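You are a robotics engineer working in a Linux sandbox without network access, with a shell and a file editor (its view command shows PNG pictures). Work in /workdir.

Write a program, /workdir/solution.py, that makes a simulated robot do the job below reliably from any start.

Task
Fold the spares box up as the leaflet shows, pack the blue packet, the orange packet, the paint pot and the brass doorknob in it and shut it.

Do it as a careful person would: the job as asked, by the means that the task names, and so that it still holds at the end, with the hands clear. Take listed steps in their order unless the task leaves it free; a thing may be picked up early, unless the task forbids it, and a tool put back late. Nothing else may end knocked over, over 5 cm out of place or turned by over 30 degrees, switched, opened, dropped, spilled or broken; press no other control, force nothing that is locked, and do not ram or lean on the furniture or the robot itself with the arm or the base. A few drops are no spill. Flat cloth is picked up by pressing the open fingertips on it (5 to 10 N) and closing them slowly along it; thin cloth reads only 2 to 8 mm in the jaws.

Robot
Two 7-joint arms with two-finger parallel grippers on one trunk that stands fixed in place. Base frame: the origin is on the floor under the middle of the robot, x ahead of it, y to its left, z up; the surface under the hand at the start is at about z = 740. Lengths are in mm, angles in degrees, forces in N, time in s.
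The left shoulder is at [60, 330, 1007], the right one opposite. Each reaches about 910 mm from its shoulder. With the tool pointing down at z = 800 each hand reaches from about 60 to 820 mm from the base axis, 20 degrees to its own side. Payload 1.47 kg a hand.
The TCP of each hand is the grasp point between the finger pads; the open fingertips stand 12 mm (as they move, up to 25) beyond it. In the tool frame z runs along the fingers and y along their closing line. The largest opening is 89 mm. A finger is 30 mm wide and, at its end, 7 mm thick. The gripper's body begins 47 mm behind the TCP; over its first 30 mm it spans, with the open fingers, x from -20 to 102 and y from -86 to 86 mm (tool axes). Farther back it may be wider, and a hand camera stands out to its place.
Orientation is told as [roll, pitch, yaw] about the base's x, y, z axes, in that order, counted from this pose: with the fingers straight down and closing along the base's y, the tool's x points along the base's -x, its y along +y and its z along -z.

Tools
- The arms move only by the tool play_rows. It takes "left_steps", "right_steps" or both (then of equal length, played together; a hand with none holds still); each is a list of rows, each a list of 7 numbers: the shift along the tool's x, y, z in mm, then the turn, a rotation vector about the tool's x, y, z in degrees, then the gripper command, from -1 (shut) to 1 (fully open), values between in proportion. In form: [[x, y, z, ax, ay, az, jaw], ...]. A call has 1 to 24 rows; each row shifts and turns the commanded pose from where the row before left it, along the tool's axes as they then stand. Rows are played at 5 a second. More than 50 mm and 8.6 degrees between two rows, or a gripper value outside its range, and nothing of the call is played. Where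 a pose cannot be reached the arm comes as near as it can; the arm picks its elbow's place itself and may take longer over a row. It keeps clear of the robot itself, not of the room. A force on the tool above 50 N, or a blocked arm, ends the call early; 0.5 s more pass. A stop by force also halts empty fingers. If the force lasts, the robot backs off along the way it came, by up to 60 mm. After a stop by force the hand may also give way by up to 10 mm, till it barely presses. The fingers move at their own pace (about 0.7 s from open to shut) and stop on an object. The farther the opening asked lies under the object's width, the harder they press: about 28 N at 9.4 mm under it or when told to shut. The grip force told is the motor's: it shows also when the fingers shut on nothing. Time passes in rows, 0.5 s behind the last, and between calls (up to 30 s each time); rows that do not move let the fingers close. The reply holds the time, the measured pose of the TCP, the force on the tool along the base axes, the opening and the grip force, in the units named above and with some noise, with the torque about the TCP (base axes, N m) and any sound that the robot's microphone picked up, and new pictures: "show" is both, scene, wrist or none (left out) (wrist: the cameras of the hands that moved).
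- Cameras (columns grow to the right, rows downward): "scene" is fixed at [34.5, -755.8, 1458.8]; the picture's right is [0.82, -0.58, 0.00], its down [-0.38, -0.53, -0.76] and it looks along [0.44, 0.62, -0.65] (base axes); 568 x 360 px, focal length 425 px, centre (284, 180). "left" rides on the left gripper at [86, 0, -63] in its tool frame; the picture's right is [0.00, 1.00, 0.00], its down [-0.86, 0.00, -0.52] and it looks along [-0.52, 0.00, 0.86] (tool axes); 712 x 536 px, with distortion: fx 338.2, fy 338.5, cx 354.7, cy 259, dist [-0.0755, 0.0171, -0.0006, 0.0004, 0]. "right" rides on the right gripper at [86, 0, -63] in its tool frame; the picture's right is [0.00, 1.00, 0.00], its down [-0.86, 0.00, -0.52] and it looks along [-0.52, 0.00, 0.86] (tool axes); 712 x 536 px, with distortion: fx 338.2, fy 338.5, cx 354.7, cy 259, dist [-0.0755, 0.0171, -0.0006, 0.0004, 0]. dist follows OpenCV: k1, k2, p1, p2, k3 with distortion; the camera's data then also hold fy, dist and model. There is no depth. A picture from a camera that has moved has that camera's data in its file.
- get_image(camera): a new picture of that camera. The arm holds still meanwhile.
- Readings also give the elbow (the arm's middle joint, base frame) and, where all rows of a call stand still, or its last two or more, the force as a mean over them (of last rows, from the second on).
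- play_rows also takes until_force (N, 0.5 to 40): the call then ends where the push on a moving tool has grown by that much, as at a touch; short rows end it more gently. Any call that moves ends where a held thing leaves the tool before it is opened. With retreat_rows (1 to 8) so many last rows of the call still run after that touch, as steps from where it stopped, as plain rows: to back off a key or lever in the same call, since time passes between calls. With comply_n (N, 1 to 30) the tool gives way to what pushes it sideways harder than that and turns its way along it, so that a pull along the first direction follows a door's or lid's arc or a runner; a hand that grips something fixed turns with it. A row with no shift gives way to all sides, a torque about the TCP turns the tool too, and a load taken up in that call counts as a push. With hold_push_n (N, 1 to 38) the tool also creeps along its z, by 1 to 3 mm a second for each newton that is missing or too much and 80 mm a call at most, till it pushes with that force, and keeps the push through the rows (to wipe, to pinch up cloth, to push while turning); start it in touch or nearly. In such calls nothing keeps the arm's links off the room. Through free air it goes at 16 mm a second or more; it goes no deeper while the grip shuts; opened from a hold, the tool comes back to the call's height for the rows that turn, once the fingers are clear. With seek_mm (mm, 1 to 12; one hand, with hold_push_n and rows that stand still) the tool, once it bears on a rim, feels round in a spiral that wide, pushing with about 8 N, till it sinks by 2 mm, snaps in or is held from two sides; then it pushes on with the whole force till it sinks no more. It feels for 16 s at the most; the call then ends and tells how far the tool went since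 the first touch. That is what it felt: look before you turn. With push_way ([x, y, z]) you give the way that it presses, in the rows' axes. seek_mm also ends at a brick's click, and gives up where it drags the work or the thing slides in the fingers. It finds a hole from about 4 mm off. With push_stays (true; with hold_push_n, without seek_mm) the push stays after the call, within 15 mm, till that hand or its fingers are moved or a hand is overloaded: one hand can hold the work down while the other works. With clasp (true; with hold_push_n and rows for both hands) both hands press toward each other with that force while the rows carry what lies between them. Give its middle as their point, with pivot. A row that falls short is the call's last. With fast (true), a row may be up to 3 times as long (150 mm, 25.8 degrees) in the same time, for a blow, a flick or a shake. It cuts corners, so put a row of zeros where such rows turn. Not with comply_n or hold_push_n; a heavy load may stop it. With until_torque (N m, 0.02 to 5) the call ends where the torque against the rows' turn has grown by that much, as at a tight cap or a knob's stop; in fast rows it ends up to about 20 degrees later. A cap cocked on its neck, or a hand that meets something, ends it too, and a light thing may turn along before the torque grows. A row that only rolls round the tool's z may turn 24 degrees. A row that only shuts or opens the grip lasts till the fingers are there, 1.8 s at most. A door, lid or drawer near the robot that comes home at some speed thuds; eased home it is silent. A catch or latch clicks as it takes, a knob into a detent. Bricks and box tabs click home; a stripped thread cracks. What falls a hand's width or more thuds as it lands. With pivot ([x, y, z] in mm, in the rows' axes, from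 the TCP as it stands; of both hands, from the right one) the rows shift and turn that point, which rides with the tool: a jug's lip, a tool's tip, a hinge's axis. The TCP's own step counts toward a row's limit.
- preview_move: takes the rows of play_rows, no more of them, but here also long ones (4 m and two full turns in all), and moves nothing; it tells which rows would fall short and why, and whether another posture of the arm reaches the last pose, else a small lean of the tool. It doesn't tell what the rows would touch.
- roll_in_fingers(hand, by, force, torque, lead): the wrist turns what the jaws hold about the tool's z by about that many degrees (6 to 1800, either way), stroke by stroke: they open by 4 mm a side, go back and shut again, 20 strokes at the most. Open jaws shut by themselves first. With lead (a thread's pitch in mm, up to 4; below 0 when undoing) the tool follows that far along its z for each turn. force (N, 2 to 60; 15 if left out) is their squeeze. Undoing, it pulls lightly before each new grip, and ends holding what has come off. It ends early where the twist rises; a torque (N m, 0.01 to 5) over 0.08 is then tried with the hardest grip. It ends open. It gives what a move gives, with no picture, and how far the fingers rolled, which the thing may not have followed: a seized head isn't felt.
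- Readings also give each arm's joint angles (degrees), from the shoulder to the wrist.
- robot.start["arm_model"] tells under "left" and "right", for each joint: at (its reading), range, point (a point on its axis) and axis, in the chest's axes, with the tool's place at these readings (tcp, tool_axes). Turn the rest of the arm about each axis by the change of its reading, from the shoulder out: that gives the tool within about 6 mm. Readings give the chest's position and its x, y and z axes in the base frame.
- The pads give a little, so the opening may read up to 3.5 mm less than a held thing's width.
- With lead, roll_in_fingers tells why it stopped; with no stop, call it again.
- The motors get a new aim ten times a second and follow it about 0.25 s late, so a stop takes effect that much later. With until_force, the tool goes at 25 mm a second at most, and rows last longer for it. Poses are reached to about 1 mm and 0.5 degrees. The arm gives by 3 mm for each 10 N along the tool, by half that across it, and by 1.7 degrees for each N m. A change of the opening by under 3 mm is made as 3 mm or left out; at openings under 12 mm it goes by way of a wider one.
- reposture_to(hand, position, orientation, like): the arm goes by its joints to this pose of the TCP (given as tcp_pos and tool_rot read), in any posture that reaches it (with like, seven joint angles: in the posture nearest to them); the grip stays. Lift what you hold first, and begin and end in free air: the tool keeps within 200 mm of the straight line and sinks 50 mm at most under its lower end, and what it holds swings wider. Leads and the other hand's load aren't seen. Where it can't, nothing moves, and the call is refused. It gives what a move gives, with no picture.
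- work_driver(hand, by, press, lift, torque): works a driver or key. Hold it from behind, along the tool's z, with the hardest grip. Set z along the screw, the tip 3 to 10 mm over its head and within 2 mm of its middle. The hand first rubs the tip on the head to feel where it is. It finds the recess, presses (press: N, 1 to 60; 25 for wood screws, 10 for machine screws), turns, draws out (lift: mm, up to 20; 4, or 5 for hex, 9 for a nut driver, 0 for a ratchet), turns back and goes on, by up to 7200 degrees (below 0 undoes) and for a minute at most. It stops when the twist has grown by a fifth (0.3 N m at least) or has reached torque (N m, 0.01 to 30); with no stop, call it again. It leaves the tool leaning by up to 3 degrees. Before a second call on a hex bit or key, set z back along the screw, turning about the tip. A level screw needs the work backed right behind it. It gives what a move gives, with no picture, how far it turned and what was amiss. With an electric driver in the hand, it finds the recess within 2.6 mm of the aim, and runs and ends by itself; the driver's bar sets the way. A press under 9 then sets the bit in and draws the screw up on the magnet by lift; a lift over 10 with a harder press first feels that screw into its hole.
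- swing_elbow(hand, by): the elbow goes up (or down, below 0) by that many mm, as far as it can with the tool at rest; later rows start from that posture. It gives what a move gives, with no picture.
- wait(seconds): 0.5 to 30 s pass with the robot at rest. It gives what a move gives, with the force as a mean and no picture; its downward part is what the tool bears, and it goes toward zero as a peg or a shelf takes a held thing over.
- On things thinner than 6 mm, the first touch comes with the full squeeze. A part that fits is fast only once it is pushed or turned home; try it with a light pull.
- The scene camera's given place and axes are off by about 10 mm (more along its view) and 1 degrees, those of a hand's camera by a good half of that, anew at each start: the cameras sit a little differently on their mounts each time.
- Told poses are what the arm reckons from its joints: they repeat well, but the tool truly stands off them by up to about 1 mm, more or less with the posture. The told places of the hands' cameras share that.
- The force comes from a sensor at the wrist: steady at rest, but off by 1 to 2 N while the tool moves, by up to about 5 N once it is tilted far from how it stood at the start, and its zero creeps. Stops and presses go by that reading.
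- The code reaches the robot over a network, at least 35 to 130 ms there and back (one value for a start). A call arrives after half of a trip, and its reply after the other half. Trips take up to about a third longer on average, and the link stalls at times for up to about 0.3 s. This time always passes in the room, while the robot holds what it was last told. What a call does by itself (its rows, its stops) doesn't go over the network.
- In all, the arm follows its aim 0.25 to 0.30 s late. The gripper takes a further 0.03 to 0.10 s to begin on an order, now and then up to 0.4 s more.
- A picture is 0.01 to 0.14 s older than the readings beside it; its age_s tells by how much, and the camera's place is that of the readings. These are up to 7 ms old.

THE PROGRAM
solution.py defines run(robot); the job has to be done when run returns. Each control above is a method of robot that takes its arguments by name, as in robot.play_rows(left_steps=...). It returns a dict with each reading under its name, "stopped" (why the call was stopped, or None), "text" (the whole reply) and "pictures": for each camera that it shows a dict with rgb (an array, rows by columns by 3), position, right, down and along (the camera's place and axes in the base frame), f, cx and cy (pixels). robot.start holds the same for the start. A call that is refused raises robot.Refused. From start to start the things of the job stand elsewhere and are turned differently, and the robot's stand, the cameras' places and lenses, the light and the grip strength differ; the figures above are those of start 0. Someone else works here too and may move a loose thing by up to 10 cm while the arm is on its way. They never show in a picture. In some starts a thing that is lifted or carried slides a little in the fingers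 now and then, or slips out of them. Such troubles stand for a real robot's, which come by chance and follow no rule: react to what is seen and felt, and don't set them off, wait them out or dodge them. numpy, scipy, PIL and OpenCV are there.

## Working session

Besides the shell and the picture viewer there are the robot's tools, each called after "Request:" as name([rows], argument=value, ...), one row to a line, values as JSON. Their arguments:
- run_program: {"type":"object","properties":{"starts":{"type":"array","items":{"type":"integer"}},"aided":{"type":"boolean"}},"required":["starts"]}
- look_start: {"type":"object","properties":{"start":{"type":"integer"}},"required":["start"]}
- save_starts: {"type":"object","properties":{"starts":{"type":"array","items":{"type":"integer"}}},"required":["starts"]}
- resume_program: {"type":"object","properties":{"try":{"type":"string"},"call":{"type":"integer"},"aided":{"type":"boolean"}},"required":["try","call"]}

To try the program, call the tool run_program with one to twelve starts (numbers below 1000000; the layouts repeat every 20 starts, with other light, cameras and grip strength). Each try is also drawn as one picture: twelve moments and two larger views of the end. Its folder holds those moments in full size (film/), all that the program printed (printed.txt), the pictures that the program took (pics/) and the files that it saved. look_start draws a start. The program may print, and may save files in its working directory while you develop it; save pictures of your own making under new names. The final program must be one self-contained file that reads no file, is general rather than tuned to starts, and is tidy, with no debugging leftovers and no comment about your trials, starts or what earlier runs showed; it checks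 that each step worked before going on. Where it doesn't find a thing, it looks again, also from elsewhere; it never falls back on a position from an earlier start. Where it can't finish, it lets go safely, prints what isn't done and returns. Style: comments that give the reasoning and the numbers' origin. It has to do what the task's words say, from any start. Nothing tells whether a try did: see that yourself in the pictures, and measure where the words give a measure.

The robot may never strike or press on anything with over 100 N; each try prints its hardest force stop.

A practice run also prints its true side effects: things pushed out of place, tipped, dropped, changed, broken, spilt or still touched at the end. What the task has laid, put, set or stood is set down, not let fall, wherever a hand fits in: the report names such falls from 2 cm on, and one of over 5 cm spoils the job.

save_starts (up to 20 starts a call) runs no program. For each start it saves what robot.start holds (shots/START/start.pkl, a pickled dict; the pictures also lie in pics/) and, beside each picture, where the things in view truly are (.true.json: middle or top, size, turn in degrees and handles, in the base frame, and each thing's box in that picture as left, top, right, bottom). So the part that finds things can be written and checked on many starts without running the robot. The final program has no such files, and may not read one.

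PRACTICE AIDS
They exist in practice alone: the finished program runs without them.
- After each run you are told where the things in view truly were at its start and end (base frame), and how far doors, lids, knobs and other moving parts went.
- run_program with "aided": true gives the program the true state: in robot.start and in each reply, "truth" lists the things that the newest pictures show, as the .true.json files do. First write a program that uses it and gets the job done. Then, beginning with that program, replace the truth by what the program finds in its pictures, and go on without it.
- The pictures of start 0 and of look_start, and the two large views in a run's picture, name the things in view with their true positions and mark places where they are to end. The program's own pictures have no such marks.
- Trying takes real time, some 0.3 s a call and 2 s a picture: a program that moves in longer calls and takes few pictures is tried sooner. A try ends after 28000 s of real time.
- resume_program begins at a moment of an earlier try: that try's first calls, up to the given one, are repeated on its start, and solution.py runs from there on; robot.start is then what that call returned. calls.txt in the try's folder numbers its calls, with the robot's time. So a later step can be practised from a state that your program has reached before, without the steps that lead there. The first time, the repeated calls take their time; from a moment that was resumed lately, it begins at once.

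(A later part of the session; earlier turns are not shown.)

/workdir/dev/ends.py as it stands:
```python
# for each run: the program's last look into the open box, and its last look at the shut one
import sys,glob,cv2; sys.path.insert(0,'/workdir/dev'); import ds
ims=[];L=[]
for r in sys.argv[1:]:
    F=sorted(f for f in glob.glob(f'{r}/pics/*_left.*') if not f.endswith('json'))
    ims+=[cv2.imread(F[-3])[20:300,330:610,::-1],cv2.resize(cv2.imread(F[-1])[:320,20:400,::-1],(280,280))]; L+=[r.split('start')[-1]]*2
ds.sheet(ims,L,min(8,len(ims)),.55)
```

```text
The box is folded, packed and shut.

start 30363: the program ran to its end; ended at 758 s after 389 calls; force stops 0; side effects: none; picture: runs/086_start30363/film.png
truly, at the start (base frame, mm): spares box middle [484.0, -136.0, 741.0], turned 27.0 degrees; blue packet middle [485.0, -519.0, 751.0], turned -165.0 degrees; spares box inside top [483.0, -135.0, 743.0], turned 27.0 degrees; orange packet middle [407.0, -416.0, 752.0], turned 46.0 degrees; paint pot middle [573.0, -592.0, 758.0], turned 27.0 degrees; brass doorknob middle [521.0, -420.0, 755.0], turned 72.0 degrees; spares box back wall middle [431.0, -33.0, 741.0], turned to -0.0 degrees (shut 90.0, open 0.0); spares box left back ear middle [333.0, -84.0, 741.0], turned to 0.0 degrees (shut 90.0, open 0.0); spares box lid middle [381.0, 65.0, 741.0], turned to -0.0 degrees (shut 90.0, open 0.0); spares box left lid wing middle [290.0, 22.0, 741.0], turned to 0.0 degrees (shut 90.0, open 0.0); spares box left front ear middle [439.0, -291.0, 741.0], turned to -0.0 degrees (shut 90.0, open 0.0); spares box right back ear middle [530.0, 17.0, 741.0], turned to 0.0 degrees (shut 90.0, open 0.0); spares box left side middle [385.0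, -187.0, 741.0], turned to 0.0 degrees (shut 90.0, open 0.0); spares box right lid wing middle [469.0, 114.0, 741.0], turned to 0.0 degrees (shut 90.0, open 0.0); spares box right side middle [582.0, -86.0, 741.0], turned to 0.0 degrees (shut 90.0, open 0.0); spares box lid flap middle [333.0, 160.0, 741.0], turned to 0.0 degrees (shut 90.0, open 0.0)
truly, at the end (base frame, mm): spares box middle [441.0, -16.0, 741.0], turned 0.0 degrees; spares box inside top [441.0, -15.0, 743.0], turned 0.0 degrees; spares box right lid wing middle [521.0, -13.0, 771.0], turned to 96.7 degrees (shut 90.0, open 0.0); spares box right side middle [528.0, -17.0, 766.0], turned to 90.3 degrees (shut 90.0, open 0.0); spares box lid middle [441.0, -9.0, 790.0], turned to 92.5 degrees (shut 90.0, open 0.0); spares box wall top middle [441.0, -105.0, 790.0], turned to 89.1 degrees (shut 90.0, open 0.0); spares box right front ear middle [498.0, -105.0, 765.0], turned to 89.6 degrees (shut 90.0, open 0.0); spares box right back ear middle [501.0, 72.0, 765.0], turned to 89.4 degrees (shut 90.0, open 0.0); spares box lid flap middle [441.0, -97.0, 770.0], turned to 87.1 degrees (shut 90.0, open 0.0); spares box inner wall middle [441.0, -101.0, 766.0], turned to 90.0 degrees (shut 90.0, open 0.0); spares box front wall middle [441.0, -108.0, 766.0], turned to 89.4 degrees (shut 90.0, open 0.0); spares box back wall middle [442.0, 76.0, 766.0], turned to 87.4 degrees (shut 90.0, open 0.0); spares box left lid wing middle [362.0, -12.0, 771.0], turned to 98.0 degrees (shut 90.0, open 0.0); spares box left side middle [355.0, -16.0, 766.0], turned to 90.7 degrees (shut 90.0, open 0.0); spares box leaflet middle [793.0, 81.0, 873.0], turned -90.0 degrees
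truly, parts that move: spares box back wall turns from 90 (shut) to 0 (open) degrees: -0 at the start, -0.1 to 90.5 on the way, 87.4 at the end; spares box left back ear turns from 90 (shut) to 0 (open) degrees: 0 at the start, -73.8 to 156.2 on the way, 89.5 at the end; spares box lid turns from 90 (shut) to 0 (open) degrees: -0 at the start, -0.1 to 92.5 on the way, 92.5 at the end; spares box left lid wing turns from 90 (shut) to 0 (open) degrees: 0 at the start, 0 to 169 on the way, 98 at the end; spares box left front ear turns from 90 (shut) to 0 (open) degrees: -0 at the start, -73.8 to 158.8 on the way, 89.6 at the end; spares box right back ear turns from 90 (shut) to 0 (open) degrees: 0 at the start, -68.7 to 159.1 on the way, 89.4 at the end; spares box left side turns from 90 (shut) to 0 (open) degrees: 0 at the start, -0.1 to 159.5 on the way, 90.7 at the end; spares box right lid wing turns from 90 (shut) to 0 (open) degrees: 0 at the start, 0 to 166.7 on the way, 96.7 at the end
The box is folded, packed and shut.

start 30487: the program ran to its end; ended at 755 s after 401 calls; force stops 0; side effects: none; picture: runs/086_start30487/film.png
truly, at the start (base frame, mm): spares box middle [349.0, 213.0, 741.0], turned 10.0 degrees; blue packet middle [403.0, -170.0, 751.0], turned 3.0 degrees; spares box inside top [349.0, 215.0, 743.0], turned 10.0 degrees; orange packet middle [346.0, -52.0, 752.0], turned 12.0 degrees; paint pot middle [476.0, -149.0, 758.0], turned -80.0 degrees; brass doorknob middle [582.0, -33.0, 755.0], turned 61.0 degrees; spares box right side middle [458.0, 232.0, 741.0], turned to 0.0 degrees (shut 90.0, open 0.0); spares box right front ear middle [478.0, 117.0, 741.0], turned to -0.0 degrees (shut 90.0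, open 0.0); spares box front wall middle [369.0, 99.0, 741.0], turned to -0.0 degrees (shut 90.0, open 0.0); spares box wall top middle [374.0, 72.0, 741.0], turned to -0.0 degrees (shut 90.0, open 0.0); spares box inner wall middle [379.0, 46.0, 741.0], turned to 0.0 degrees (shut 90.0, open 0.0); spares box right back ear middle [438.0, 346.0, 741.0], turned to 0.0 degrees (shut 90.0, open 0.0); spares box back wall middle [329.0, 327.0, 741.0], turned to -0.0 degrees (shut 90.0, open 0.0); spares box left side middle [240.0, 194.0, 741.0], turned to 0.0 degrees (shut 90.0, open 0.0); spares box left front ear middle [261.0, 78.0, 741.0], turned to -0.0 degrees (shut 90.0, open 0.0); spares box leaflet middle [668.0, 395.0, 873.0], turned -90.0 degrees
truly, at the end (base frame, mm): spares box middle [375.0, -76.0, 741.0], turned 1.0 degrees; spares box inside top [375.0, -74.0, 743.0], turned 1.0 degrees; spares box right lid wing middle [454.0, -71.0, 772.0], turned to 98.2 degrees (shut 90.0, open 0.0); spares box right side middle [461.0, -75.0, 766.0], turned to 90.0 degrees (shut 90.0, open 0.0); spares box lid middle [374.0, -69.0, 790.0], turned to 92.1 degrees (shut 90.0, open 0.0); spares box wall top middle [376.0, -164.0, 789.0], turned to 91.4 degrees (shut 90.0, open 0.0); spares box right front ear middle [433.0, -163.0, 766.0], turned to 89.6 degrees (shut 90.0, open 0.0); spares box right back ear middle [433.0, 13.0, 765.0], turned to 89.4 degrees (shut 90.0, open 0.0); spares box lid flap middle [376.0, -156.0, 771.0], turned to 87.4 degrees (shut 90.0, open 0.0); spares box inner wall middle [376.0, -161.0, 766.0], turned to 87.7 degrees (shut 90.0, open 0.0); spares box front wall middle [376.0, -168.0, 766.0], turned to 89.4 degrees (shut 90.0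, open 0.0); spares box back wall middle [373.0, 17.0, 766.0], turned to 87.4 degrees (shut 90.0, open 0.0); spares box left lid wing middle [294.0, -73.0, 772.0], turned to 95.9 degrees (shut 90.0, open 0.0); spares box left side middle [288.0, -77.0, 766.0], turned to 90.1 degrees (shut 90.0, open 0.0); blue work shorts middle [862.0, -150.0, 743.0], its own corners (two of the hem, then the upper outer ends) [[1100.0, -467.0, 747.0], [1100.0, 167.0, 747.0], [620.0, 48.0, 747.0], [621.0, -345.0, 751.0]], the middle of its top edge [620.0, -150.0, 742.0], 100% lying open
truly, parts that move: spares box right side turns from 90 (shut) to 0 (open) degrees: 0 at the start, 0 to 158.2 on the way, 90 at the end; spares box right front ear turns from 90 (shut) to 0 (open) degrees: -0 at the start, -69.7 to 158.4 on the way, 89.6 at the end; spares box front wall turns from 90 (shut) to 0 (open) degrees: -0 at the start, -0 to 90.6 on the way, 89.4 at the end; spares box wall top turns from 90 (shut) to 0 (open) degrees: -0 at the start, -0.1 to 98.4 on the way, 91.4 at the end; spares box inner wall turns from 90 (shut) to 0 (open) degrees: 0 at the start, -0.1 to 109 on the way, 87.7 at the end; spares box right back ear turns from 90 (shut) to 0 (open) degrees: 0 at the start, -69.7 to 156.9 on the way, 89.4 at the end; spares box back wall turns from 90 (shut) to 0 (open) degrees: -0 at the start, -0.1 to 90.5 on the way, 87.4 at the end; spares box left side turns from 90 (shut) to 0 (open) degrees: 0 at the start, 0 to 159 on the way, 90.1 at the end
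The box is folded, packed and shut.

start 30512: the program ran to its end; ended at 820 s after 413 calls; force stops 0; side effects: none; picture: runs/086_start30512/film.png
truly, at the start (base frame, mm): spares box middle [400.0, 136.0, 741.0], turned 23.0 degrees; blue packet middle [466.0, -208.0, 751.0], turned 70.0 degrees; spares box inside top [400.0, 138.0, 743.0], turned 23.0 degrees; orange packet middle [262.0, -276.0, 752.0], turned 84.0 degrees; paint pot middle [533.0, -169.0, 758.0], turned -161.0 degrees; brass doorknob middle [366.0, -118.0, 755.0], turned -68.0 degrees; spares box right side middle [502.0, 179.0, 741.0], turned to 0.0 degrees (shut 90.0, open 0.0); spares box back wall middle [356.0, 243.0, 741.0], turned to -0.0 degrees (shut 90.0, open 0.0); spares box front wall middle [445.0, 29.0, 741.0], turned to -0.0 degrees (shut 90.0, open 0.0); spares box right back ear middle [458.0, 285.0, 741.0], turned to 0.0 degrees (shut 90.0, open 0.0); spares box right front ear middle [548.0, 71.0, 741.0], turned to -0.0 degrees (shut 90.0, open 0.0); spares box left side middle [298.0, 94.0, 741.0], turned to 0.0 degrees (shut 90.0, open 0.0); spares box wall top middle [455.0, 4.0, 741.0], turned to -0.0 degrees (shut 90.0, open 0.0); spares box inner wall middle [466.0, -21.0, 741.0], turned to 0.0 degrees (shut 90.0, open 0.0); spares box left back ear middle [254.0, 200.0, 741.0], turned to 0.0 degrees (shut 90.0, open 0.0); spares box left front ear middle [344.0, -15.0, 741.0], turned to -0.0 degrees (shut 90.0, open 0.0)
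truly, at the end (base frame, mm): spares box middle [377.0, -73.0, 741.0], turned 0.0 degrees; spares box inside top [377.0, -71.0, 743.0], turned 0.0 degrees; spares box right lid wing middle [456.0, -69.0, 770.0], turned to 97.9 degrees (shut 90.0, open 0.0); spares box right side middle [463.0, -73.0, 766.0], turned to 90.8 degrees (shut 90.0, open 0.0); spares box lid middle [377.0, -66.0, 789.0], turned to 93.0 degrees (shut 90.0, open 0.0); spares box wall top middle [376.0, -161.0, 789.0], turned to 91.4 degrees (shut 90.0, open 0.0); spares box right front ear middle [433.0, -162.0, 765.0], turned to 89.6 degrees (shut 90.0, open 0.0); spares box right back ear middle [436.0, 15.0, 765.0], turned to 89.5 degrees (shut 90.0, open 0.0); spares box lid flap middle [376.0, -153.0, 768.0], turned to 86.6 degrees (shut 90.0, open 0.0); spares box inner wall middle [376.0, -158.0, 766.0], turned to 87.8 degrees (shut 90.0, open 0.0); spares box front wall middle [376.0, -165.0, 766.0], turned to 89.4 degrees (shut 90.0, open 0.0); spares box back wall middle [377.0, 20.0, 766.0], turned to 87.4 degrees (shut 90.0, open 0.0); spares box left lid wing middle [297.0, -69.0, 770.0], turned to 95.4 degrees (shut 90.0, open 0.0); spares box left side middle [291.0, -73.0, 766.0], turned to 91.5 degrees (shut 90.0, open 0.0)
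truly, parts that move: spares box right side turns from 90 (shut) to 0 (open) degrees: 0 at the start, 0 to 158.6 on the way, 90.8 at the end; spares box back wall turns from 90 (shut) to 0 (open) degrees: -0 at the start, -0.1 to 90.5 on the way, 87.4 at the end; spares box front wall turns from 90 (shut) to 0 (open) degrees: -0 at the start, -0 to 90.6 on the way, 89.4 at the end; spares box right back ear turns from 90 (shut) to 0 (open) degrees: 0 at the start, -71 to 156.5 on the way, 89.5 at the end; spares box right front ear turns from 90 (shut) to 0 (open) degrees: -0 at the start, -71 to 157.5 on the way, 89.6 at the end; spares box left side turns from 90 (shut) to 0 (open) degrees: 0 at the start, 0 to 158.8 on the way, 91.5 at the end; spares box wall top turns from 90 (shut) to 0 (open) degrees: -0 at the start, -0 to 99 on the way, 91.4 at the end; spares box inner wall turns from 90 (shut) to 0 (open) degrees: 0 at the start, 0 to 109.3 on the way, 87.8 at the end
The box is folded, packed and shut.

start 30634: the program ran to its end; ended at 841 s after 440 calls; force stops 0; side effects: none; picture: runs/086_start30634/film.png
truly, at the start (base frame, mm): spares box middle [389.0, 170.0, 741.0], turned -8.0 degrees; blue packet middle [266.0, -100.0, 751.0], turned 7.0 degrees; spares box inside top [389.0, 171.0, 743.0], turned -8.0 degrees; orange packet middle [421.0, -226.0, 752.0], turned -11.0 degrees; paint pot middle [277.0, -198.0, 758.0], turned 9.0 degrees; brass doorknob middle [397.0, -78.0, 755.0], turned -39.0 degrees; spares box right side middle [498.0, 155.0, 741.0], turned to 0.0 degrees (shut 90.0, open 0.0); spares box right front ear middle [483.0, 39.0, 741.0], turned to -0.0 degrees (shut 90.0, open 0.0);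 spares box front wall middle [373.0, 55.0, 741.0], turned to -0.0 degrees (shut 90.0, open 0.0); spares box wall top middle [370.0, 28.0, 741.0], turned to -0.0 degrees (shut 90.0, open 0.0); spares box inner wall middle [366.0, 1.0, 741.0], turned to 0.0 degrees (shut 90.0, open 0.0); spares box right back ear middle [513.0, 269.0, 741.0], turned to 0.0 degrees (shut 90.0, open 0.0); spares box back wall middle [404.0, 284.0, 741.0], turned to -0.0 degrees (shut 90.0, open 0.0); spares box left side middle [279.0, 184.0, 741.0], turned to 0.0 degrees (shut 90.0, open 0.0); spares box left front ear middle [264.0, 68.0, 741.0], turned to -0.0 degrees (shut 90.0, open 0.0); spares box left back ear middle [294.0, 299.0, 741.0], turned to 0.0 degrees (shut 90.0, open 0.0)
truly, at the end (base frame, mm): spares box middle [378.0, -73.0, 741.0], turned -1.0 degrees; spares box inside top [378.0, -71.0, 743.0], turned -1.0 degrees; spares box right lid wing middle [458.0, -70.0, 771.0], turned to 98.3 degrees (shut 90.0, open 0.0); spares box right side middle [465.0, -74.0, 766.0], turned to 90.2 degrees (shut 90.0, open 0.0); spares box lid middle [378.0, -65.0, 789.0], turned to 92.6 degrees (shut 90.0, open 0.0); spares box wall top middle [377.0, -161.0, 790.0], turned to 90.5 degrees (shut 90.0, open 0.0); spares box right front ear middle [434.0, -162.0, 765.0], turned to 89.6 degrees (shut 90.0, open 0.0); spares box right back ear middle [439.0, 15.0, 765.0], turned to 89.4 degrees (shut 90.0, open 0.0); spares box lid flap middle [377.0, -153.0, 770.0], turned to 87.0 degrees (shut 90.0, open 0.0); spares box inner wall middle [377.0, -157.0, 766.0], turned to 88.7 degrees (shut 90.0, open 0.0); spares box front wall middle [377.0, -164.0, 766.0], turned to 89.4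 degrees (shut 90.0, open 0.0); spares box back wall middle [380.0, 20.0, 766.0], turned to 87.4 degrees (shut 90.0, open 0.0); spares box left lid wing middle [298.0, -67.0, 771.0], turned to 96.3 degrees (shut 90.0, open 0.0); spares box left side middle [292.0, -71.0, 766.0], turned to 90.9 degrees (shut 90.0, open 0.0); blue work shorts middle [862.0, -100.0, 743.0], its own corners (two of the hem, then the upper outer ends) [[1100.0, -417.0, 747.0], [1100.0, 217.0, 747.0], [620.0, 98.0, 747.0], [621.0, -295.0, 751.0]], the middle of its top edge [620.0, -100.0, 742.0], 100% lying open
truly, parts that move: spares box right side turns from 90 (shut) to 0 (open) degrees: 0 at the start, 0 to 157.9 on the way, 90.2 at the end; spares box right front ear turns from 90 (shut) to 0 (open) degrees: -0 at the start, -69 to 158.2 on the way, 89.6 at the end; spares box front wall turns from 90 (shut) to 0 (open) degrees: -0 at the start, -0 to 90.6 on the way, 89.4 at the end; spares box wall top turns from 90 (shut) to 0 (open) degrees: -0 at the start, -0 to 98.7 on the way, 90.5 at the end; spares box inner wall turns from 90 (shut) to 0 (open) degrees: 0 at the start, 0 to 109.3 on the way, 88.7 at the end; spares box right back ear turns from 90 (shut) to 0 (open) degrees: 0 at the start, -68.9 to 156.9 on the way, 89.4 at the end; spares box back wall turns from 90 (shut) to 0 (open) degrees: -0 at the start, -0.1 to 90.5 on the way, 87.4 at the end; spares box left side turns from 90 (shut) to 0 (open) degrees: 0 at the start, 0 to 158.2 on the way, 90.9 at the end
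packing: stopped in row 5 (right hand): the held thing left the tool; the commanded pose is now the measured one
packing: stopped in row 5 (right hand): the held thing left the tool; the commanded pose is now the measured one
The box is folded, packed and shut.

start 30756: the program ran to its end; ended at 747 s after 391 calls; force stops 0; side effects: none; picture: runs/086_start30756/film.png
truly, at the start (base frame, mm): spares box middle [448.0, -17.0, 741.0], turned 21.0 degrees; blue packet middle [481.0, -375.0, 751.0], turned 169.0 degrees; spares box inside top [447.0, -16.0, 743.0], turned 21.0 degrees; orange packet middle [652.0, -366.0, 752.0], turned 74.0 degrees; paint pot middle [406.0, -273.0, 758.0], turned -6.0 degrees; brass doorknob middle [499.0, -309.0, 755.0], turned 31.0 degrees; spares box right side middle [551.0, 23.0, 741.0], turned to 0.0 degrees (shut 90.0, open 0.0); spares box back wall middle [405.0, 91.0, 741.0], turned to -0.0 degrees (shut 90.0, open 0.0); spares box right back ear middle [509.0, 130.0, 741.0], turned to 0.0 degrees (shut 90.0, open 0.0); spares box left side middle [345.0, -57.0, 741.0], turned to 0.0 degrees (shut 90.0, open 0.0); spares box front wall middle [490.0, -125.0, 741.0], turned to -0.0 degrees (shut 90.0, open 0.0); spares box left back ear middle [303.0, 50.0, 741.0], turned to 0.0 degrees (shut 90.0, open 0.0); spares box right front ear middle [593.0, -86.0, 741.0], turned to -0.0 degrees (shut 90.0, open 0.0); spares box wall top middle [500.0, -151.0, 741.0], turned to -0.0 degrees (shut 90.0, open 0.0); spares box inner wall middle [510.0, -176.0, 741.0], turned to 0.0 degrees (shut 90.0, open 0.0); spares box left front ear middle [387.0, -167.0, 741.0], turned to -0.0 degrees (shut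 90.0, open 0.0)
truly, at the end (base frame, mm): spares box middle [398.0, -64.0, 741.0], turned -1.0 degrees; spares box inside top [398.0, -62.0, 743.0], turned -1.0 degrees; spares box right lid wing middle [477.0, -61.0, 771.0], turned to 97.9 degrees (shut 90.0, open 0.0); spares box right side middle [484.0, -65.0, 766.0], turned to 90.5 degrees (shut 90.0, open 0.0); spares box lid middle [398.0, -57.0, 790.0], turned to 92.5 degrees (shut 90.0, open 0.0); spares box wall top middle [397.0, -152.0, 789.0], turned to 90.9 degrees (shut 90.0, open 0.0); spares box right front ear middle [454.0, -153.0, 765.0], turned to 89.6 degrees (shut 90.0, open 0.0); spares box lid flap middle [397.0, -144.0, 770.0], turned to 87.1 degrees (shut 90.0, open 0.0); spares box inner wall middle [397.0, -148.0, 766.0], turned to 88.3 degrees (shut 90.0, open 0.0); spares box front wall middle [397.0, -156.0, 766.0], turned to 89.4 degrees (shut 90.0, open 0.0); spares box back wall middle [399.0, 29.0, 766.0], turned to 87.4 degrees (shut 90.0, open 0.0); spares box left lid wing middle [318.0, -59.0, 771.0], turned to 98.0 degrees (shut 90.0, open 0.0); spares box left side middle [312.0, -63.0, 766.0], turned to 91.5 degrees (shut 90.0, open 0.0); spares box leaflet middle [764.0, 152.0, 873.0], turned -97.0 degrees
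truly, parts that move: spares box right side turns from 90 (shut) to 0 (open) degrees: 0 at the start, 0 to 158.4 on the way, 90.5 at the end; spares box back wall turns from 90 (shut) to 0 (open) degrees: -0 at the start, -0.1 to 90.5 on the way, 87.4 at the end; spares box right back ear turns from 90 (shut) to 0 (open) degrees: 0 at the start, -70.6 to 157.8 on the way, 89.4 at the end; spares box left side turns from 90 (shut) to 0 (open) degrees: 0 at the start, -0.1 to 159.6 on the way, 91.5 at the end; spares box front wall turns from 90 (shut) to 0 (open) degrees: -0 at the start, -0 to 90.5 on the way, 89.4 at the end; spares box left back ear turns from 90 (shut) to 0 (open) degrees: 0 at the start, -74.4 to 156 on the way, 89.5 at the end; spares box right front ear turns from 90 (shut) to 0 (open) degrees: -0 at the start, -70.6 to 154.4 on the way, 89.6 at the end; spares box wall top turns from 90 (shut) to 0 (open) degrees: -0 at the start, -0 to 98.3 on the way, 90.9 at the end
The box is folded, packed and shut.

start 30877: the program ran to its end; ended at 751 s after 403 calls; force stops 0; side effects: none; picture: runs/086_start30877/film.png
truly, at the start (base frame, mm): spares box middle [375.0, 12.0, 741.0], turned 15.0 degrees; blue packet middle [580.0, -335.0, 751.0], turned 44.0 degrees; spares box inside top [375.0, 14.0, 743.0], turned 15.0 degrees; orange packet middle [617.0, -209.0, 752.0], turned -159.0 degrees; paint pot middle [370.0, -455.0, 758.0], turned -144.0 degrees; brass doorknob middle [425.0, -243.0, 755.0], turned 66.0 degrees; spares box right side middle [482.0, 40.0, 741.0], turned to 0.0 degrees (shut 90.0, open 0.0); spares box right front ear middle [512.0, -74.0, 741.0], turned to -0.0 degrees (shut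 90.0, open 0.0); spares box front wall middle [404.0, -100.0, 741.0], turned to -0.0 degrees (shut 90.0, open 0.0); spares box wall top middle [411.0, -127.0, 741.0], turned to -0.0 degrees (shut 90.0, open 0.0); spares box inner wall middle [418.0, -153.0, 741.0], turned to 0.0 degrees (shut 90.0, open 0.0); spares box right back ear middle [453.0, 151.0, 741.0], turned to 0.0 degrees (shut 90.0, open 0.0); spares box back wall middle [346.0, 124.0, 741.0], turned to -0.0 degrees (shut 90.0, open 0.0); spares box left side middle [268.0, -16.0, 741.0], turned to 0.0 degrees (shut 90.0, open 0.0); spares box left front ear middle [298.0, -129.0, 741.0], turned to -0.0 degrees (shut 90.0, open 0.0); spares box left back ear middle [239.0, 96.0, 741.0], turned to 0.0 degrees (shut 90.0, open 0.0)
truly, at the end (base frame, mm): spares box middle [396.0, -66.0, 741.0], turned 0.0 degrees; spares box inside top [396.0, -64.0, 743.0], turned 0.0 degrees; spares box right lid wing middle [476.0, -62.0, 771.0], turned to 97.4 degrees (shut 90.0, open 0.0); spares box right side middle [483.0, -66.0, 766.0], turned to 89.7 degrees (shut 90.0, open 0.0); spares box lid middle [396.0, -58.0, 789.0], turned to 92.8 degrees (shut 90.0, open 0.0); spares box wall top middle [396.0, -154.0, 790.0], turned to 90.1 degrees (shut 90.0, open 0.0); spares box right front ear middle [453.0, -154.0, 766.0], turned to 89.6 degrees (shut 90.0, open 0.0); spares box right back ear middle [457.0, 23.0, 766.0], turned to 89.4 degrees (shut 90.0, open 0.0); spares box lid flap middle [396.0, -146.0, 769.0], turned to 86.8 degrees (shut 90.0, open 0.0); spares box inner wall middle [396.0, -150.0, 766.0], turned to 89.1 degrees (shut 90.0, open 0.0); spares box front wall middle [396.0, -157.0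, 766.0], turned to 89.4 degrees (shut 90.0, open 0.0); spares box back wall middle [397.0, 27.0, 766.0], turned to 87.4 degrees (shut 90.0, open 0.0); spares box left lid wing middle [316.0, -61.0, 771.0], turned to 95.5 degrees (shut 90.0, open 0.0); spares box left side middle [310.0, -65.0, 766.0], turned to 90.1 degrees (shut 90.0, open 0.0); spares box leaflet middle [718.0, 247.0, 873.0], turned -90.0 degrees
truly, parts that move: spares box right side turns from 90 (shut) to 0 (open) degrees: 0 at the start, 0 to 157.9 on the way, 89.7 at the end; spares box right front ear turns from 90 (shut) to 0 (open) degrees: -0 at the start, -68.6 to 157.5 on the way, 89.6 at the end; spares box front wall turns from 90 (shut) to 0 (open) degrees: -0 at the start, -0 to 90.6 on the way, 89.4 at the end; spares box wall top turns from 90 (shut) to 0 (open) degrees: -0 at the start, -0 to 98.3 on the way, 90.1 at the end; spares box inner wall turns from 90 (shut) to 0 (open) degrees: 0 at the start, 0 to 109.1 on the way, 89.1 at the end; spares box right back ear turns from 90 (shut) to 0 (open) degrees: 0 at the start, -68.5 to 156.6 on the way, 89.4 at the end; spares box back wall turns from 90 (shut) to 0 (open) degrees: -0 at the start, -0.1 to 90.5 on the way, 87.4 at the end; spares box left side turns from 90 (shut) to 0 (open) degrees: 0 at the start, 0 to 158.7 on the way, 90.1 at the end
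The box is folded, packed and shut.

start 30998: the program ran to its end; ended at 798 s after 414 calls; force stops 0; side effects: none; picture: runs/086_start30998/film.png
truly, at the start (base frame, mm): spares box middle [349.0, 135.0, 741.0], turned 0.0 degrees; blue packet middle [279.0, -123.0, 751.0], turned -144.0 degrees; spares box inside top [349.0, 136.0, 743.0], turned 0.0 degrees; orange packet middle [334.0, -225.0, 752.0], turned 112.0 degrees; paint pot middle [584.0, -5.0, 758.0], turned 165.0 degrees; brass doorknob middle [359.0, -305.0, 755.0], turned 105.0 degrees; spares box right side middle [460.0, 134.0, 741.0], turned to 0.0 degrees (shut 90.0, open 0.0); spares box right front ear middle [458.0, 16.0, 741.0], turned to -0.0 degrees (shut 90.0, open 0.0); spares box front wall middle [348.0, 19.0, 741.0], turned to -0.0 degrees (shut 90.0, open 0.0); spares box right back ear middle [460.0, 249.0, 741.0], turned to 0.0 degrees (shut 90.0, open 0.0); spares box inner wall middle [347.0, -36.0, 741.0], turned to 0.0 degrees (shut 90.0, open 0.0); spares box wall top middle [348.0, -9.0, 741.0], turned to -0.0 degrees (shut 90.0, open 0.0); spares box back wall middle [350.0, 250.0, 741.0], turned to -0.0 degrees (shut 90.0, open 0.0); spares box left side middle [238.0, 136.0, 741.0], turned to 0.0 degrees (shut 90.0, open 0.0); spares box left front ear middle [237.0, 18.0, 741.0], turned to -0.0 degrees (shut 90.0, open 0.0); spares box left back ear middle [239.0, 251.0, 741.0], turned to 0.0 degrees (shut 90.0, open 0.0)
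truly, at the end (base frame, mm): spares box middle [377.0, -68.0, 741.0], turned -1.0 degrees; spares box inside top [377.0, -66.0, 743.0], turned -1.0 degrees; spares box right lid wing middle [457.0, -65.0, 770.0], turned to 97.9 degrees (shut 90.0, open 0.0); spares box right side middle [464.0, -69.0, 766.0], turned to 89.2 degrees (shut 90.0, open 0.0); spares box lid middle [377.0, -61.0, 789.0], turned to 92.7 degrees (shut 90.0, open 0.0); spares box wall top middle [376.0, -156.0, 790.0], turned to 88.9 degrees (shut 90.0, open 0.0); spares box right front ear middle [434.0, -157.0, 766.0], turned to 89.6 degrees (shut 90.0, open 0.0); spares box right back ear middle [438.0, 20.0, 766.0], turned to 89.4 degrees (shut 90.0, open 0.0); spares box lid flap middle [376.0, -148.0, 769.0], turned to 87.0 degrees (shut 90.0, open 0.0); spares box inner wall middle [376.0, -153.0, 766.0], turned to 90.2 degrees (shut 90.0, open 0.0); spares box front wall middle [376.0, -160.0, 766.0], turned to 89.4 degrees (shut 90.0, open 0.0); spares box back wall middle [379.0, 25.0, 766.0], turned to 87.6 degrees (shut 90.0, open 0.0); spares box left lid wing middle [297.0, -63.0, 770.0], turned to 95.4 degrees (shut 90.0, open 0.0); spares box left side middle [291.0, -67.0, 766.0], turned to 91.3 degrees (shut 90.0, open 0.0); blue work shorts middle [862.0, -150.0, 743.0], its own corners (two of the hem, then the upper outer ends) [[1100.0, -467.0, 747.0], [1100.0, 167.0, 747.0], [620.0, 48.0, 747.0], [621.0, -345.0, 751.0]], the middle of its top edge [620.0, -150.0, 742.0], 100% lying open
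truly, parts that move: spares box right side turns from 90 (shut) to 0 (open) degrees: 0 at the start, 0 to 156.3 on the way, 89.2 at the end; spares box right front ear turns from 90 (shut) to 0 (open) degrees: -0 at the start, -63.1 to 156.8 on the way, 89.6 at the end; spares box front wall turns from 90 (shut) to 0 (open) degrees: -0 at the start, -0 to 90.6 on the way, 89.4 at the end; spares box right back ear turns from 90 (shut) to 0 (open) degrees: 0 at the start, -63.1 to 156.6 on the way, 89.4 at the end; spares box inner wall turns from 90 (shut) to 0 (open) degrees: 0 at the start, 0 to 108.6 on the way, 90.2 at the end; spares box wall top turns from 90 (shut) to 0 (open) degrees: -0 at the start, -0 to 98.8 on the way, 88.9 at the end; spares box back wall turns from 90 (shut) to 0 (open) degrees: -0 at the start, -0.1 to 90.5 on the way, 87.6 at the end; spares box left side turns from 90 (shut) to 0 (open) degrees: 0 at the start, 0 to 159.2 on the way, 91.3 at the end
The box is folded, packed and shut.
```

```bash
cd /workdir && python3 dev/ends.py runs/086_* && ls -la a.png && cmp solution.py dev/solution_v5.py && echo final-is-v5
```

```text
-rw-r--r-- 1 agent agent 788084 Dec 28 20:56 a.png
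final-is-v5
```

View /workdir/a.png

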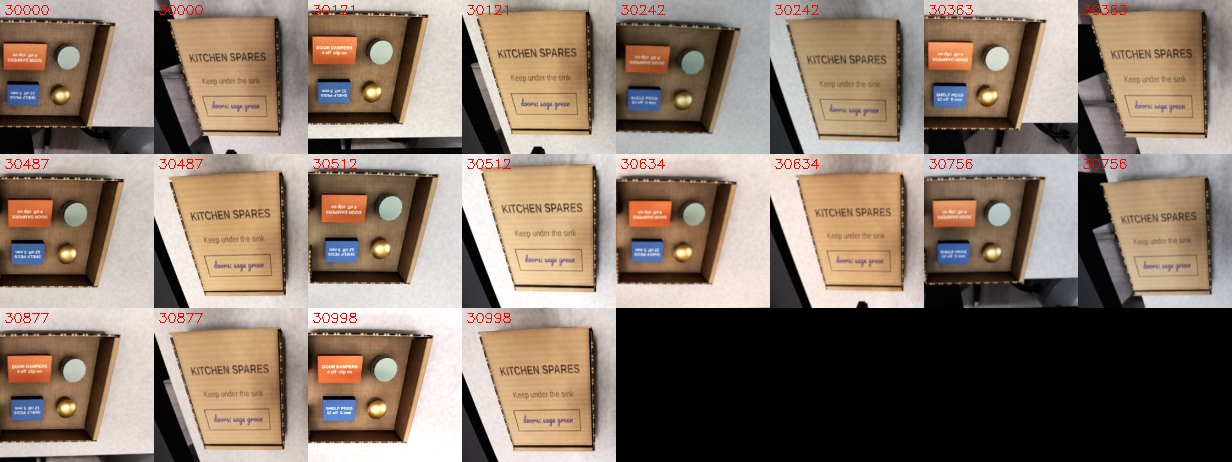

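Request:
run_program(starts=[40004,40125,40246,40368,40489,40510,40631,40753,40875,40999])

```text
start 40004: the program ran to its end; ended at 815 s after 435 calls; force stops 0; side effects: none; picture: runs/087_start40004/film.png
truly, at the start (base frame, mm): spares box middle [361.0, 74.0, 741.0], turned 3.0 degrees; blue packet middle [402.0, -390.0, 751.0], turned 38.0 degrees; spares box inside top [361.0, 76.0, 743.0], turned 3.0 degrees; orange packet middle [581.0, -309.0, 752.0], turned 142.0 degrees; paint pot middle [476.0, -291.0, 758.0], turned -107.0 degrees; brass doorknob middle [450.0, -218.0, 755.0], turned 112.0 degrees; spares box right front ear middle [477.0, -38.0, 741.0], turned to -0.0 degrees (shut 90.0, open 0.0); spares box right side middle [472.0, 79.0, 741.0], turned to 0.0 degrees (shut 90.0, open 0.0); spares box front wall middle [366.0, -42.0, 741.0], turned to -0.0 degrees (shut 90.0, open 0.0); spares box wall top middle [368.0, -69.0, 741.0], turned to -0.0 degrees (shut 90.0, open 0.0); spares box inner wall middle [369.0, -96.0, 741.0], turned to 0.0 degrees (shut 90.0, open 0.0); spares box right back ear middle [466.0, 194.0, 741.0], turned to 0.0 degrees (shut 90.0, open 0.0); spares box back wall middle [356.0, 190.0, 741.0], turned to -0.0 degrees (shut 90.0, open 0.0); spares box left front ear middle [256.0, -48.0, 741.0], turned to -0.0 degrees (shut 90.0, open 0.0); spares box left side middle [251.0, 69.0, 741.0], turned to 0.0 degrees (shut 90.0, open 0.0); spares box leaflet middle [726.0, 301.0, 873.0], turned -84.0 degrees
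truly, at the end (base frame, mm): spares box middle [399.0, -59.0, 741.0], turned -1.0 degrees; spares box inside top [399.0, -57.0, 743.0], turned -1.0 degrees; spares box right lid wing middle [479.0, -56.0, 770.0], turned to 97.5 degrees (shut 90.0, open 0.0); spares box right side middle [485.0, -60.0, 766.0], turned to 90.3 degrees (shut 90.0, open 0.0); spares box lid middle [399.0, -52.0, 789.0], turned to 93.2 degrees (shut 90.0, open 0.0); spares box wall top middle [398.0, -147.0, 789.0], turned to 91.3 degrees (shut 90.0, open 0.0); spares box right front ear middle [455.0, -148.0, 765.0], turned to 89.6 degrees (shut 90.0, open 0.0); spares box right back ear middle [460.0, 29.0, 765.0], turned to 89.4 degrees (shut 90.0, open 0.0); spares box lid flap middle [398.0, -139.0, 768.0], turned to 86.5 degrees (shut 90.0, open 0.0); spares box inner wall middle [398.0, -143.0, 766.0], turned to 87.8 degrees (shut 90.0, open 0.0); spares box front wall middle [398.0, -151.0, 766.0], turned to 89.4 degrees (shut 90.0, open 0.0); spares box back wall middle [400.0, 34.0, 766.0], turned to 87.4 degrees (shut 90.0, open 0.0); spares box left lid wing middle [319.0, -54.0, 770.0], turned to 95.4 degrees (shut 90.0, open 0.0); spares box left side middle [313.0, -58.0, 766.0], turned to 90.0 degrees (shut 90.0, open 0.0); spares box leaflet middle [726.0, 301.0, 873.0], turned -84.0 degrees
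truly, parts that move: spares box right front ear turns from 90 (shut) to 0 (open) degrees: -0 at the start, -68.5 to 157.7 on the way, 89.6 at the end; spares box right side turns from 90 (shut) to 0 (open) degrees: 0 at the start, 0 to 157.8 on the way, 90.3 at the end; spares box front wall turns from 90 (shut) to 0 (open) degrees: -0 at the start, -0 to 90.6 on the way, 89.4 at the end; spares box wall top turns from 90 (shut) to 0 (open) degrees: -0 at the start, -0 to 98.2 on the way, 91.3 at the end; spares box inner wall turns from 90 (shut) to 0 (open) degrees: 0 at the start, 0 to 100.4 on the way, 87.8 at the end; spares box right back ear turns from 90 (shut) to 0 (open) degrees: 0 at the start, -68.5 to 156.8 on the way, 89.4 at the end; spares box back wall turns from 90 (shut) to 0 (open) degrees: -0 at the start, -0.1 to 90.5 on the way, 87.4 at the end; spares box left front ear turns from 90 (shut) to 0 (open) degrees: -0 at the start, -75.3 to 156.1 on the way, 89.6 at the end
making room for the blank: stopped in row 8 (right hand): the held thing left the tool; the commanded pose is now the measured one
packing: the grip is empty
The box is folded, packed and shut.

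start 40125: the program ran to its end; ended at 850 s after 444 calls; force stops 0; side effects: none; picture: runs/087_start40125/film.png
truly, at the start (base frame, mm): spares box middle [340.0, 207.0, 741.0], turned -1.0 degrees; blue packet middle [424.0, -98.0, 751.0], turned -25.0 degrees; spares box inside top [340.0, 209.0, 743.0], turned -1.0 degrees; orange packet middle [509.0, -213.0, 752.0], turned 174.0 degrees; paint pot middle [317.0, -47.0, 758.0], turned 171.0 degrees; spares box right side middle [451.0, 205.0, 741.0], turned to 0.0 degrees (shut 90.0, open 0.0); spares box right front ear middle [449.0, 88.0, 741.0], turned to -0.0 degrees (shut 90.0, open 0.0); spares box front wall middle [338.0, 91.0, 741.0], turned to -0.0 degrees (shut 90.0, open 0.0); spares box wall top middle [338.0, 64.0, 741.0], turned to -0.0 degrees (shut 90.0, open 0.0); spares box right back ear middle [452.0, 321.0, 741.0], turned to 0.0 degrees (shut 90.0, open 0.0); spares box inner wall middle [338.0, 37.0, 741.0], turned to 0.0 degrees (shut 90.0, open 0.0); spares box back wall middle [341.0, 323.0, 741.0], turned to -0.0 degrees (shut 90.0, open 0.0); spares box left side middle [229.0, 208.0, 741.0], turned to 0.0 degrees (shut 90.0, open 0.0); spares box left front ear middle [228.0, 91.0, 741.0], turned to -0.0 degrees (shut 90.0, open 0.0); spares box leaflet middle [632.0, 421.0, 873.0], turned -80.0 degrees; spares box left back ear middle [231.0, 324.0, 741.0], turned to 0.0 degrees (shut 90.0, open 0.0)
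truly, at the end (base frame, mm): spares box middle [377.0, -74.0, 741.0], turned -2.0 degrees; spares box inside top [377.0, -72.0, 743.0], turned -2.0 degrees; spares box right lid wing middle [456.0, -72.0, 771.0], turned to 97.6 degrees (shut 90.0, open 0.0); spares box right side middle [463.0, -76.0, 766.0], turned to 89.9 degrees (shut 90.0, open 0.0); spares box lid middle [377.0, -67.0, 790.0], turned to 92.3 degrees (shut 90.0, open 0.0); spares box wall top middle [374.0, -162.0, 789.0], turned to 92.9 degrees (shut 90.0, open 0.0); spares box right front ear middle [432.0, -164.0, 766.0], turned to 89.6 degrees (shut 90.0, open 0.0); spares box right back ear middle [439.0, 13.0, 766.0], turned to 89.4 degrees (shut 90.0, open 0.0); spares box lid flap middle [374.0, -154.0, 771.0], turned to 87.3 degrees (shut 90.0, open 0.0); spares box inner wall middle [374.0, -159.0, 766.0], turned to 86.2 degrees (shut 90.0, open 0.0); spares box front wall middle [374.0, -166.0, 766.0], turned to 89.4 degrees (shut 90.0, open 0.0); spares box back wall middle [379.0, 19.0, 766.0], turned to 87.4 degrees (shut 90.0, open 0.0); spares box left lid wing middle [299.0, -68.0, 772.0], turned to 101.7 degrees (shut 90.0, open 0.0); spares box left side middle [290.0, -71.0, 766.0], turned to 90.0 degrees (shut 90.0, open 0.0); blue work shorts middle [862.0, -150.0, 743.0], its own corners (two of the hem, then the upper outer ends) [[1100.0, -467.0, 747.0], [1100.0, 167.0, 747.0], [620.0, 48.0, 747.0], [621.0, -345.0, 751.0]], the middle of its top edge [620.0, -150.0, 742.0], 100% lying open
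truly, parts that move: spares box right side turns from 90 (shut) to 0 (open) degrees: 0 at the start, 0 to 157.8 on the way, 89.9 at the end; spares box right front ear turns from 90 (shut) to 0 (open) degrees: -0 at the start, -68.3 to 156.4 on the way, 89.6 at the end; spares box front wall turns from 90 (shut) to 0 (open) degrees: -0 at the start, -0 to 90.6 on the way, 89.4 at the end; spares box wall top turns from 90 (shut) to 0 (open) degrees: -0 at the start, -0 to 98.4 on the way, 92.9 at the end; spares box right back ear turns from 90 (shut) to 0 (open) degrees: 0 at the start, -68.2 to 157.5 on the way, 89.4 at the end; spares box inner wall turns from 90 (shut) to 0 (open) degrees: 0 at the start, 0 to 109.2 on the way, 86.2 at the end; spares box back wall turns from 90 (shut) to 0 (open) degrees: -0 at the start, -0.1 to 90.5 on the way, 87.4 at the end; spares box left side turns from 90 (shut) to 0 (open) degrees: 0 at the start, 0 to 158.7 on the way, 90 at the end
making room for the blank: the grip is empty
The box is folded, packed and shut.

start 40246: the program ran to its end; ended at 823 s after 430 calls; force stops 0; side effects: none; picture: runs/087_start40246/film.png
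truly, at the start (base frame, mm): spares box middle [412.0, 110.0, 741.0], turned 4.0 degrees; blue packet middle [434.0, -324.0, 751.0], turned 18.0 degrees; spares box inside top [412.0, 112.0, 743.0], turned 4.0 degrees; orange packet middle [430.0, -229.0, 752.0], turned -52.0 degrees; paint pot middle [245.0, -61.0, 758.0], turned 38.0 degrees; brass doorknob middle [261.0, -203.0, 755.0], turned -50.0 degrees; spares box inner wall middle [423.0, -60.0, 741.0], turned to 0.0 degrees (shut 90.0, open 0.0); spares box wall top middle [421.0, -33.0, 741.0], turned to -0.0 degrees (shut 90.0, open 0.0); spares box left side middle [302.0, 103.0, 741.0], turned to 0.0 degrees (shut 90.0, open 0.0); spares box front wall middle [419.0, -5.0, 741.0], turned to -0.0 degrees (shut 90.0, open 0.0); spares box left front ear middle [309.0, -14.0, 741.0], turned to -0.0 degrees (shut 90.0, open 0.0); spares box right side middle [523.0, 117.0, 741.0], turned to 0.0 degrees (shut 90.0, open 0.0); spares box back wall middle [405.0, 226.0, 741.0], turned to -0.0 degrees (shut 90.0, open 0.0); spares box right front ear middle [530.0, 0.0, 741.0], turned to -0.0 degrees (shut 90.0, open 0.0); spares box left back ear middle [295.0, 218.0, 741.0], turned to 0.0 degrees (shut 90.0, open 0.0); spares box right back ear middle [515.0, 232.0, 741.0], turned to 0.0 degrees (shut 90.0, open 0.0)
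truly, at the end (base frame, mm): spares box middle [379.0, -70.0, 741.0], turned -1.0 degrees; spares box inside top [379.0, -68.0, 743.0], turned -1.0 degrees; spares box right lid wing middle [459.0, -67.0, 770.0], turned to 97.0 degrees (shut 90.0, open 0.0); spares box right side middle [465.0, -71.0, 766.0], turned to 90.3 degrees (shut 90.0, open 0.0); spares box lid middle [379.0, -62.0, 789.0], turned to 93.2 degrees (shut 90.0, open 0.0); spares box wall top middle [377.0, -158.0, 789.0], turned to 93.9 degrees (shut 90.0, open 0.0); spares box right front ear middle [434.0, -159.0, 765.0], turned to 89.6 degrees (shut 90.0, open 0.0); spares box right back ear middle [440.0, 18.0, 765.0], turned to 89.4 degrees (shut 90.0, open 0.0); spares box lid flap middle [377.0, -150.0, 768.0], turned to 86.5 degrees (shut 90.0, open 0.0); spares box inner wall middle [377.0, -154.0, 765.0], turned to 85.2 degrees (shut 90.0, open 0.0); spares box front wall middle [377.0, -161.0, 766.0], turned to 89.4 degrees (shut 90.0, open 0.0); spares box back wall middle [380.0, 23.0, 766.0], turned to 87.4 degrees (shut 90.0, open 0.0); spares box left lid wing middle [299.0, -64.0, 770.0], turned to 95.8 degrees (shut 90.0, open 0.0); spares box left side middle [292.0, -68.0, 766.0], turned to 90.2 degrees (shut 90.0, open 0.0)
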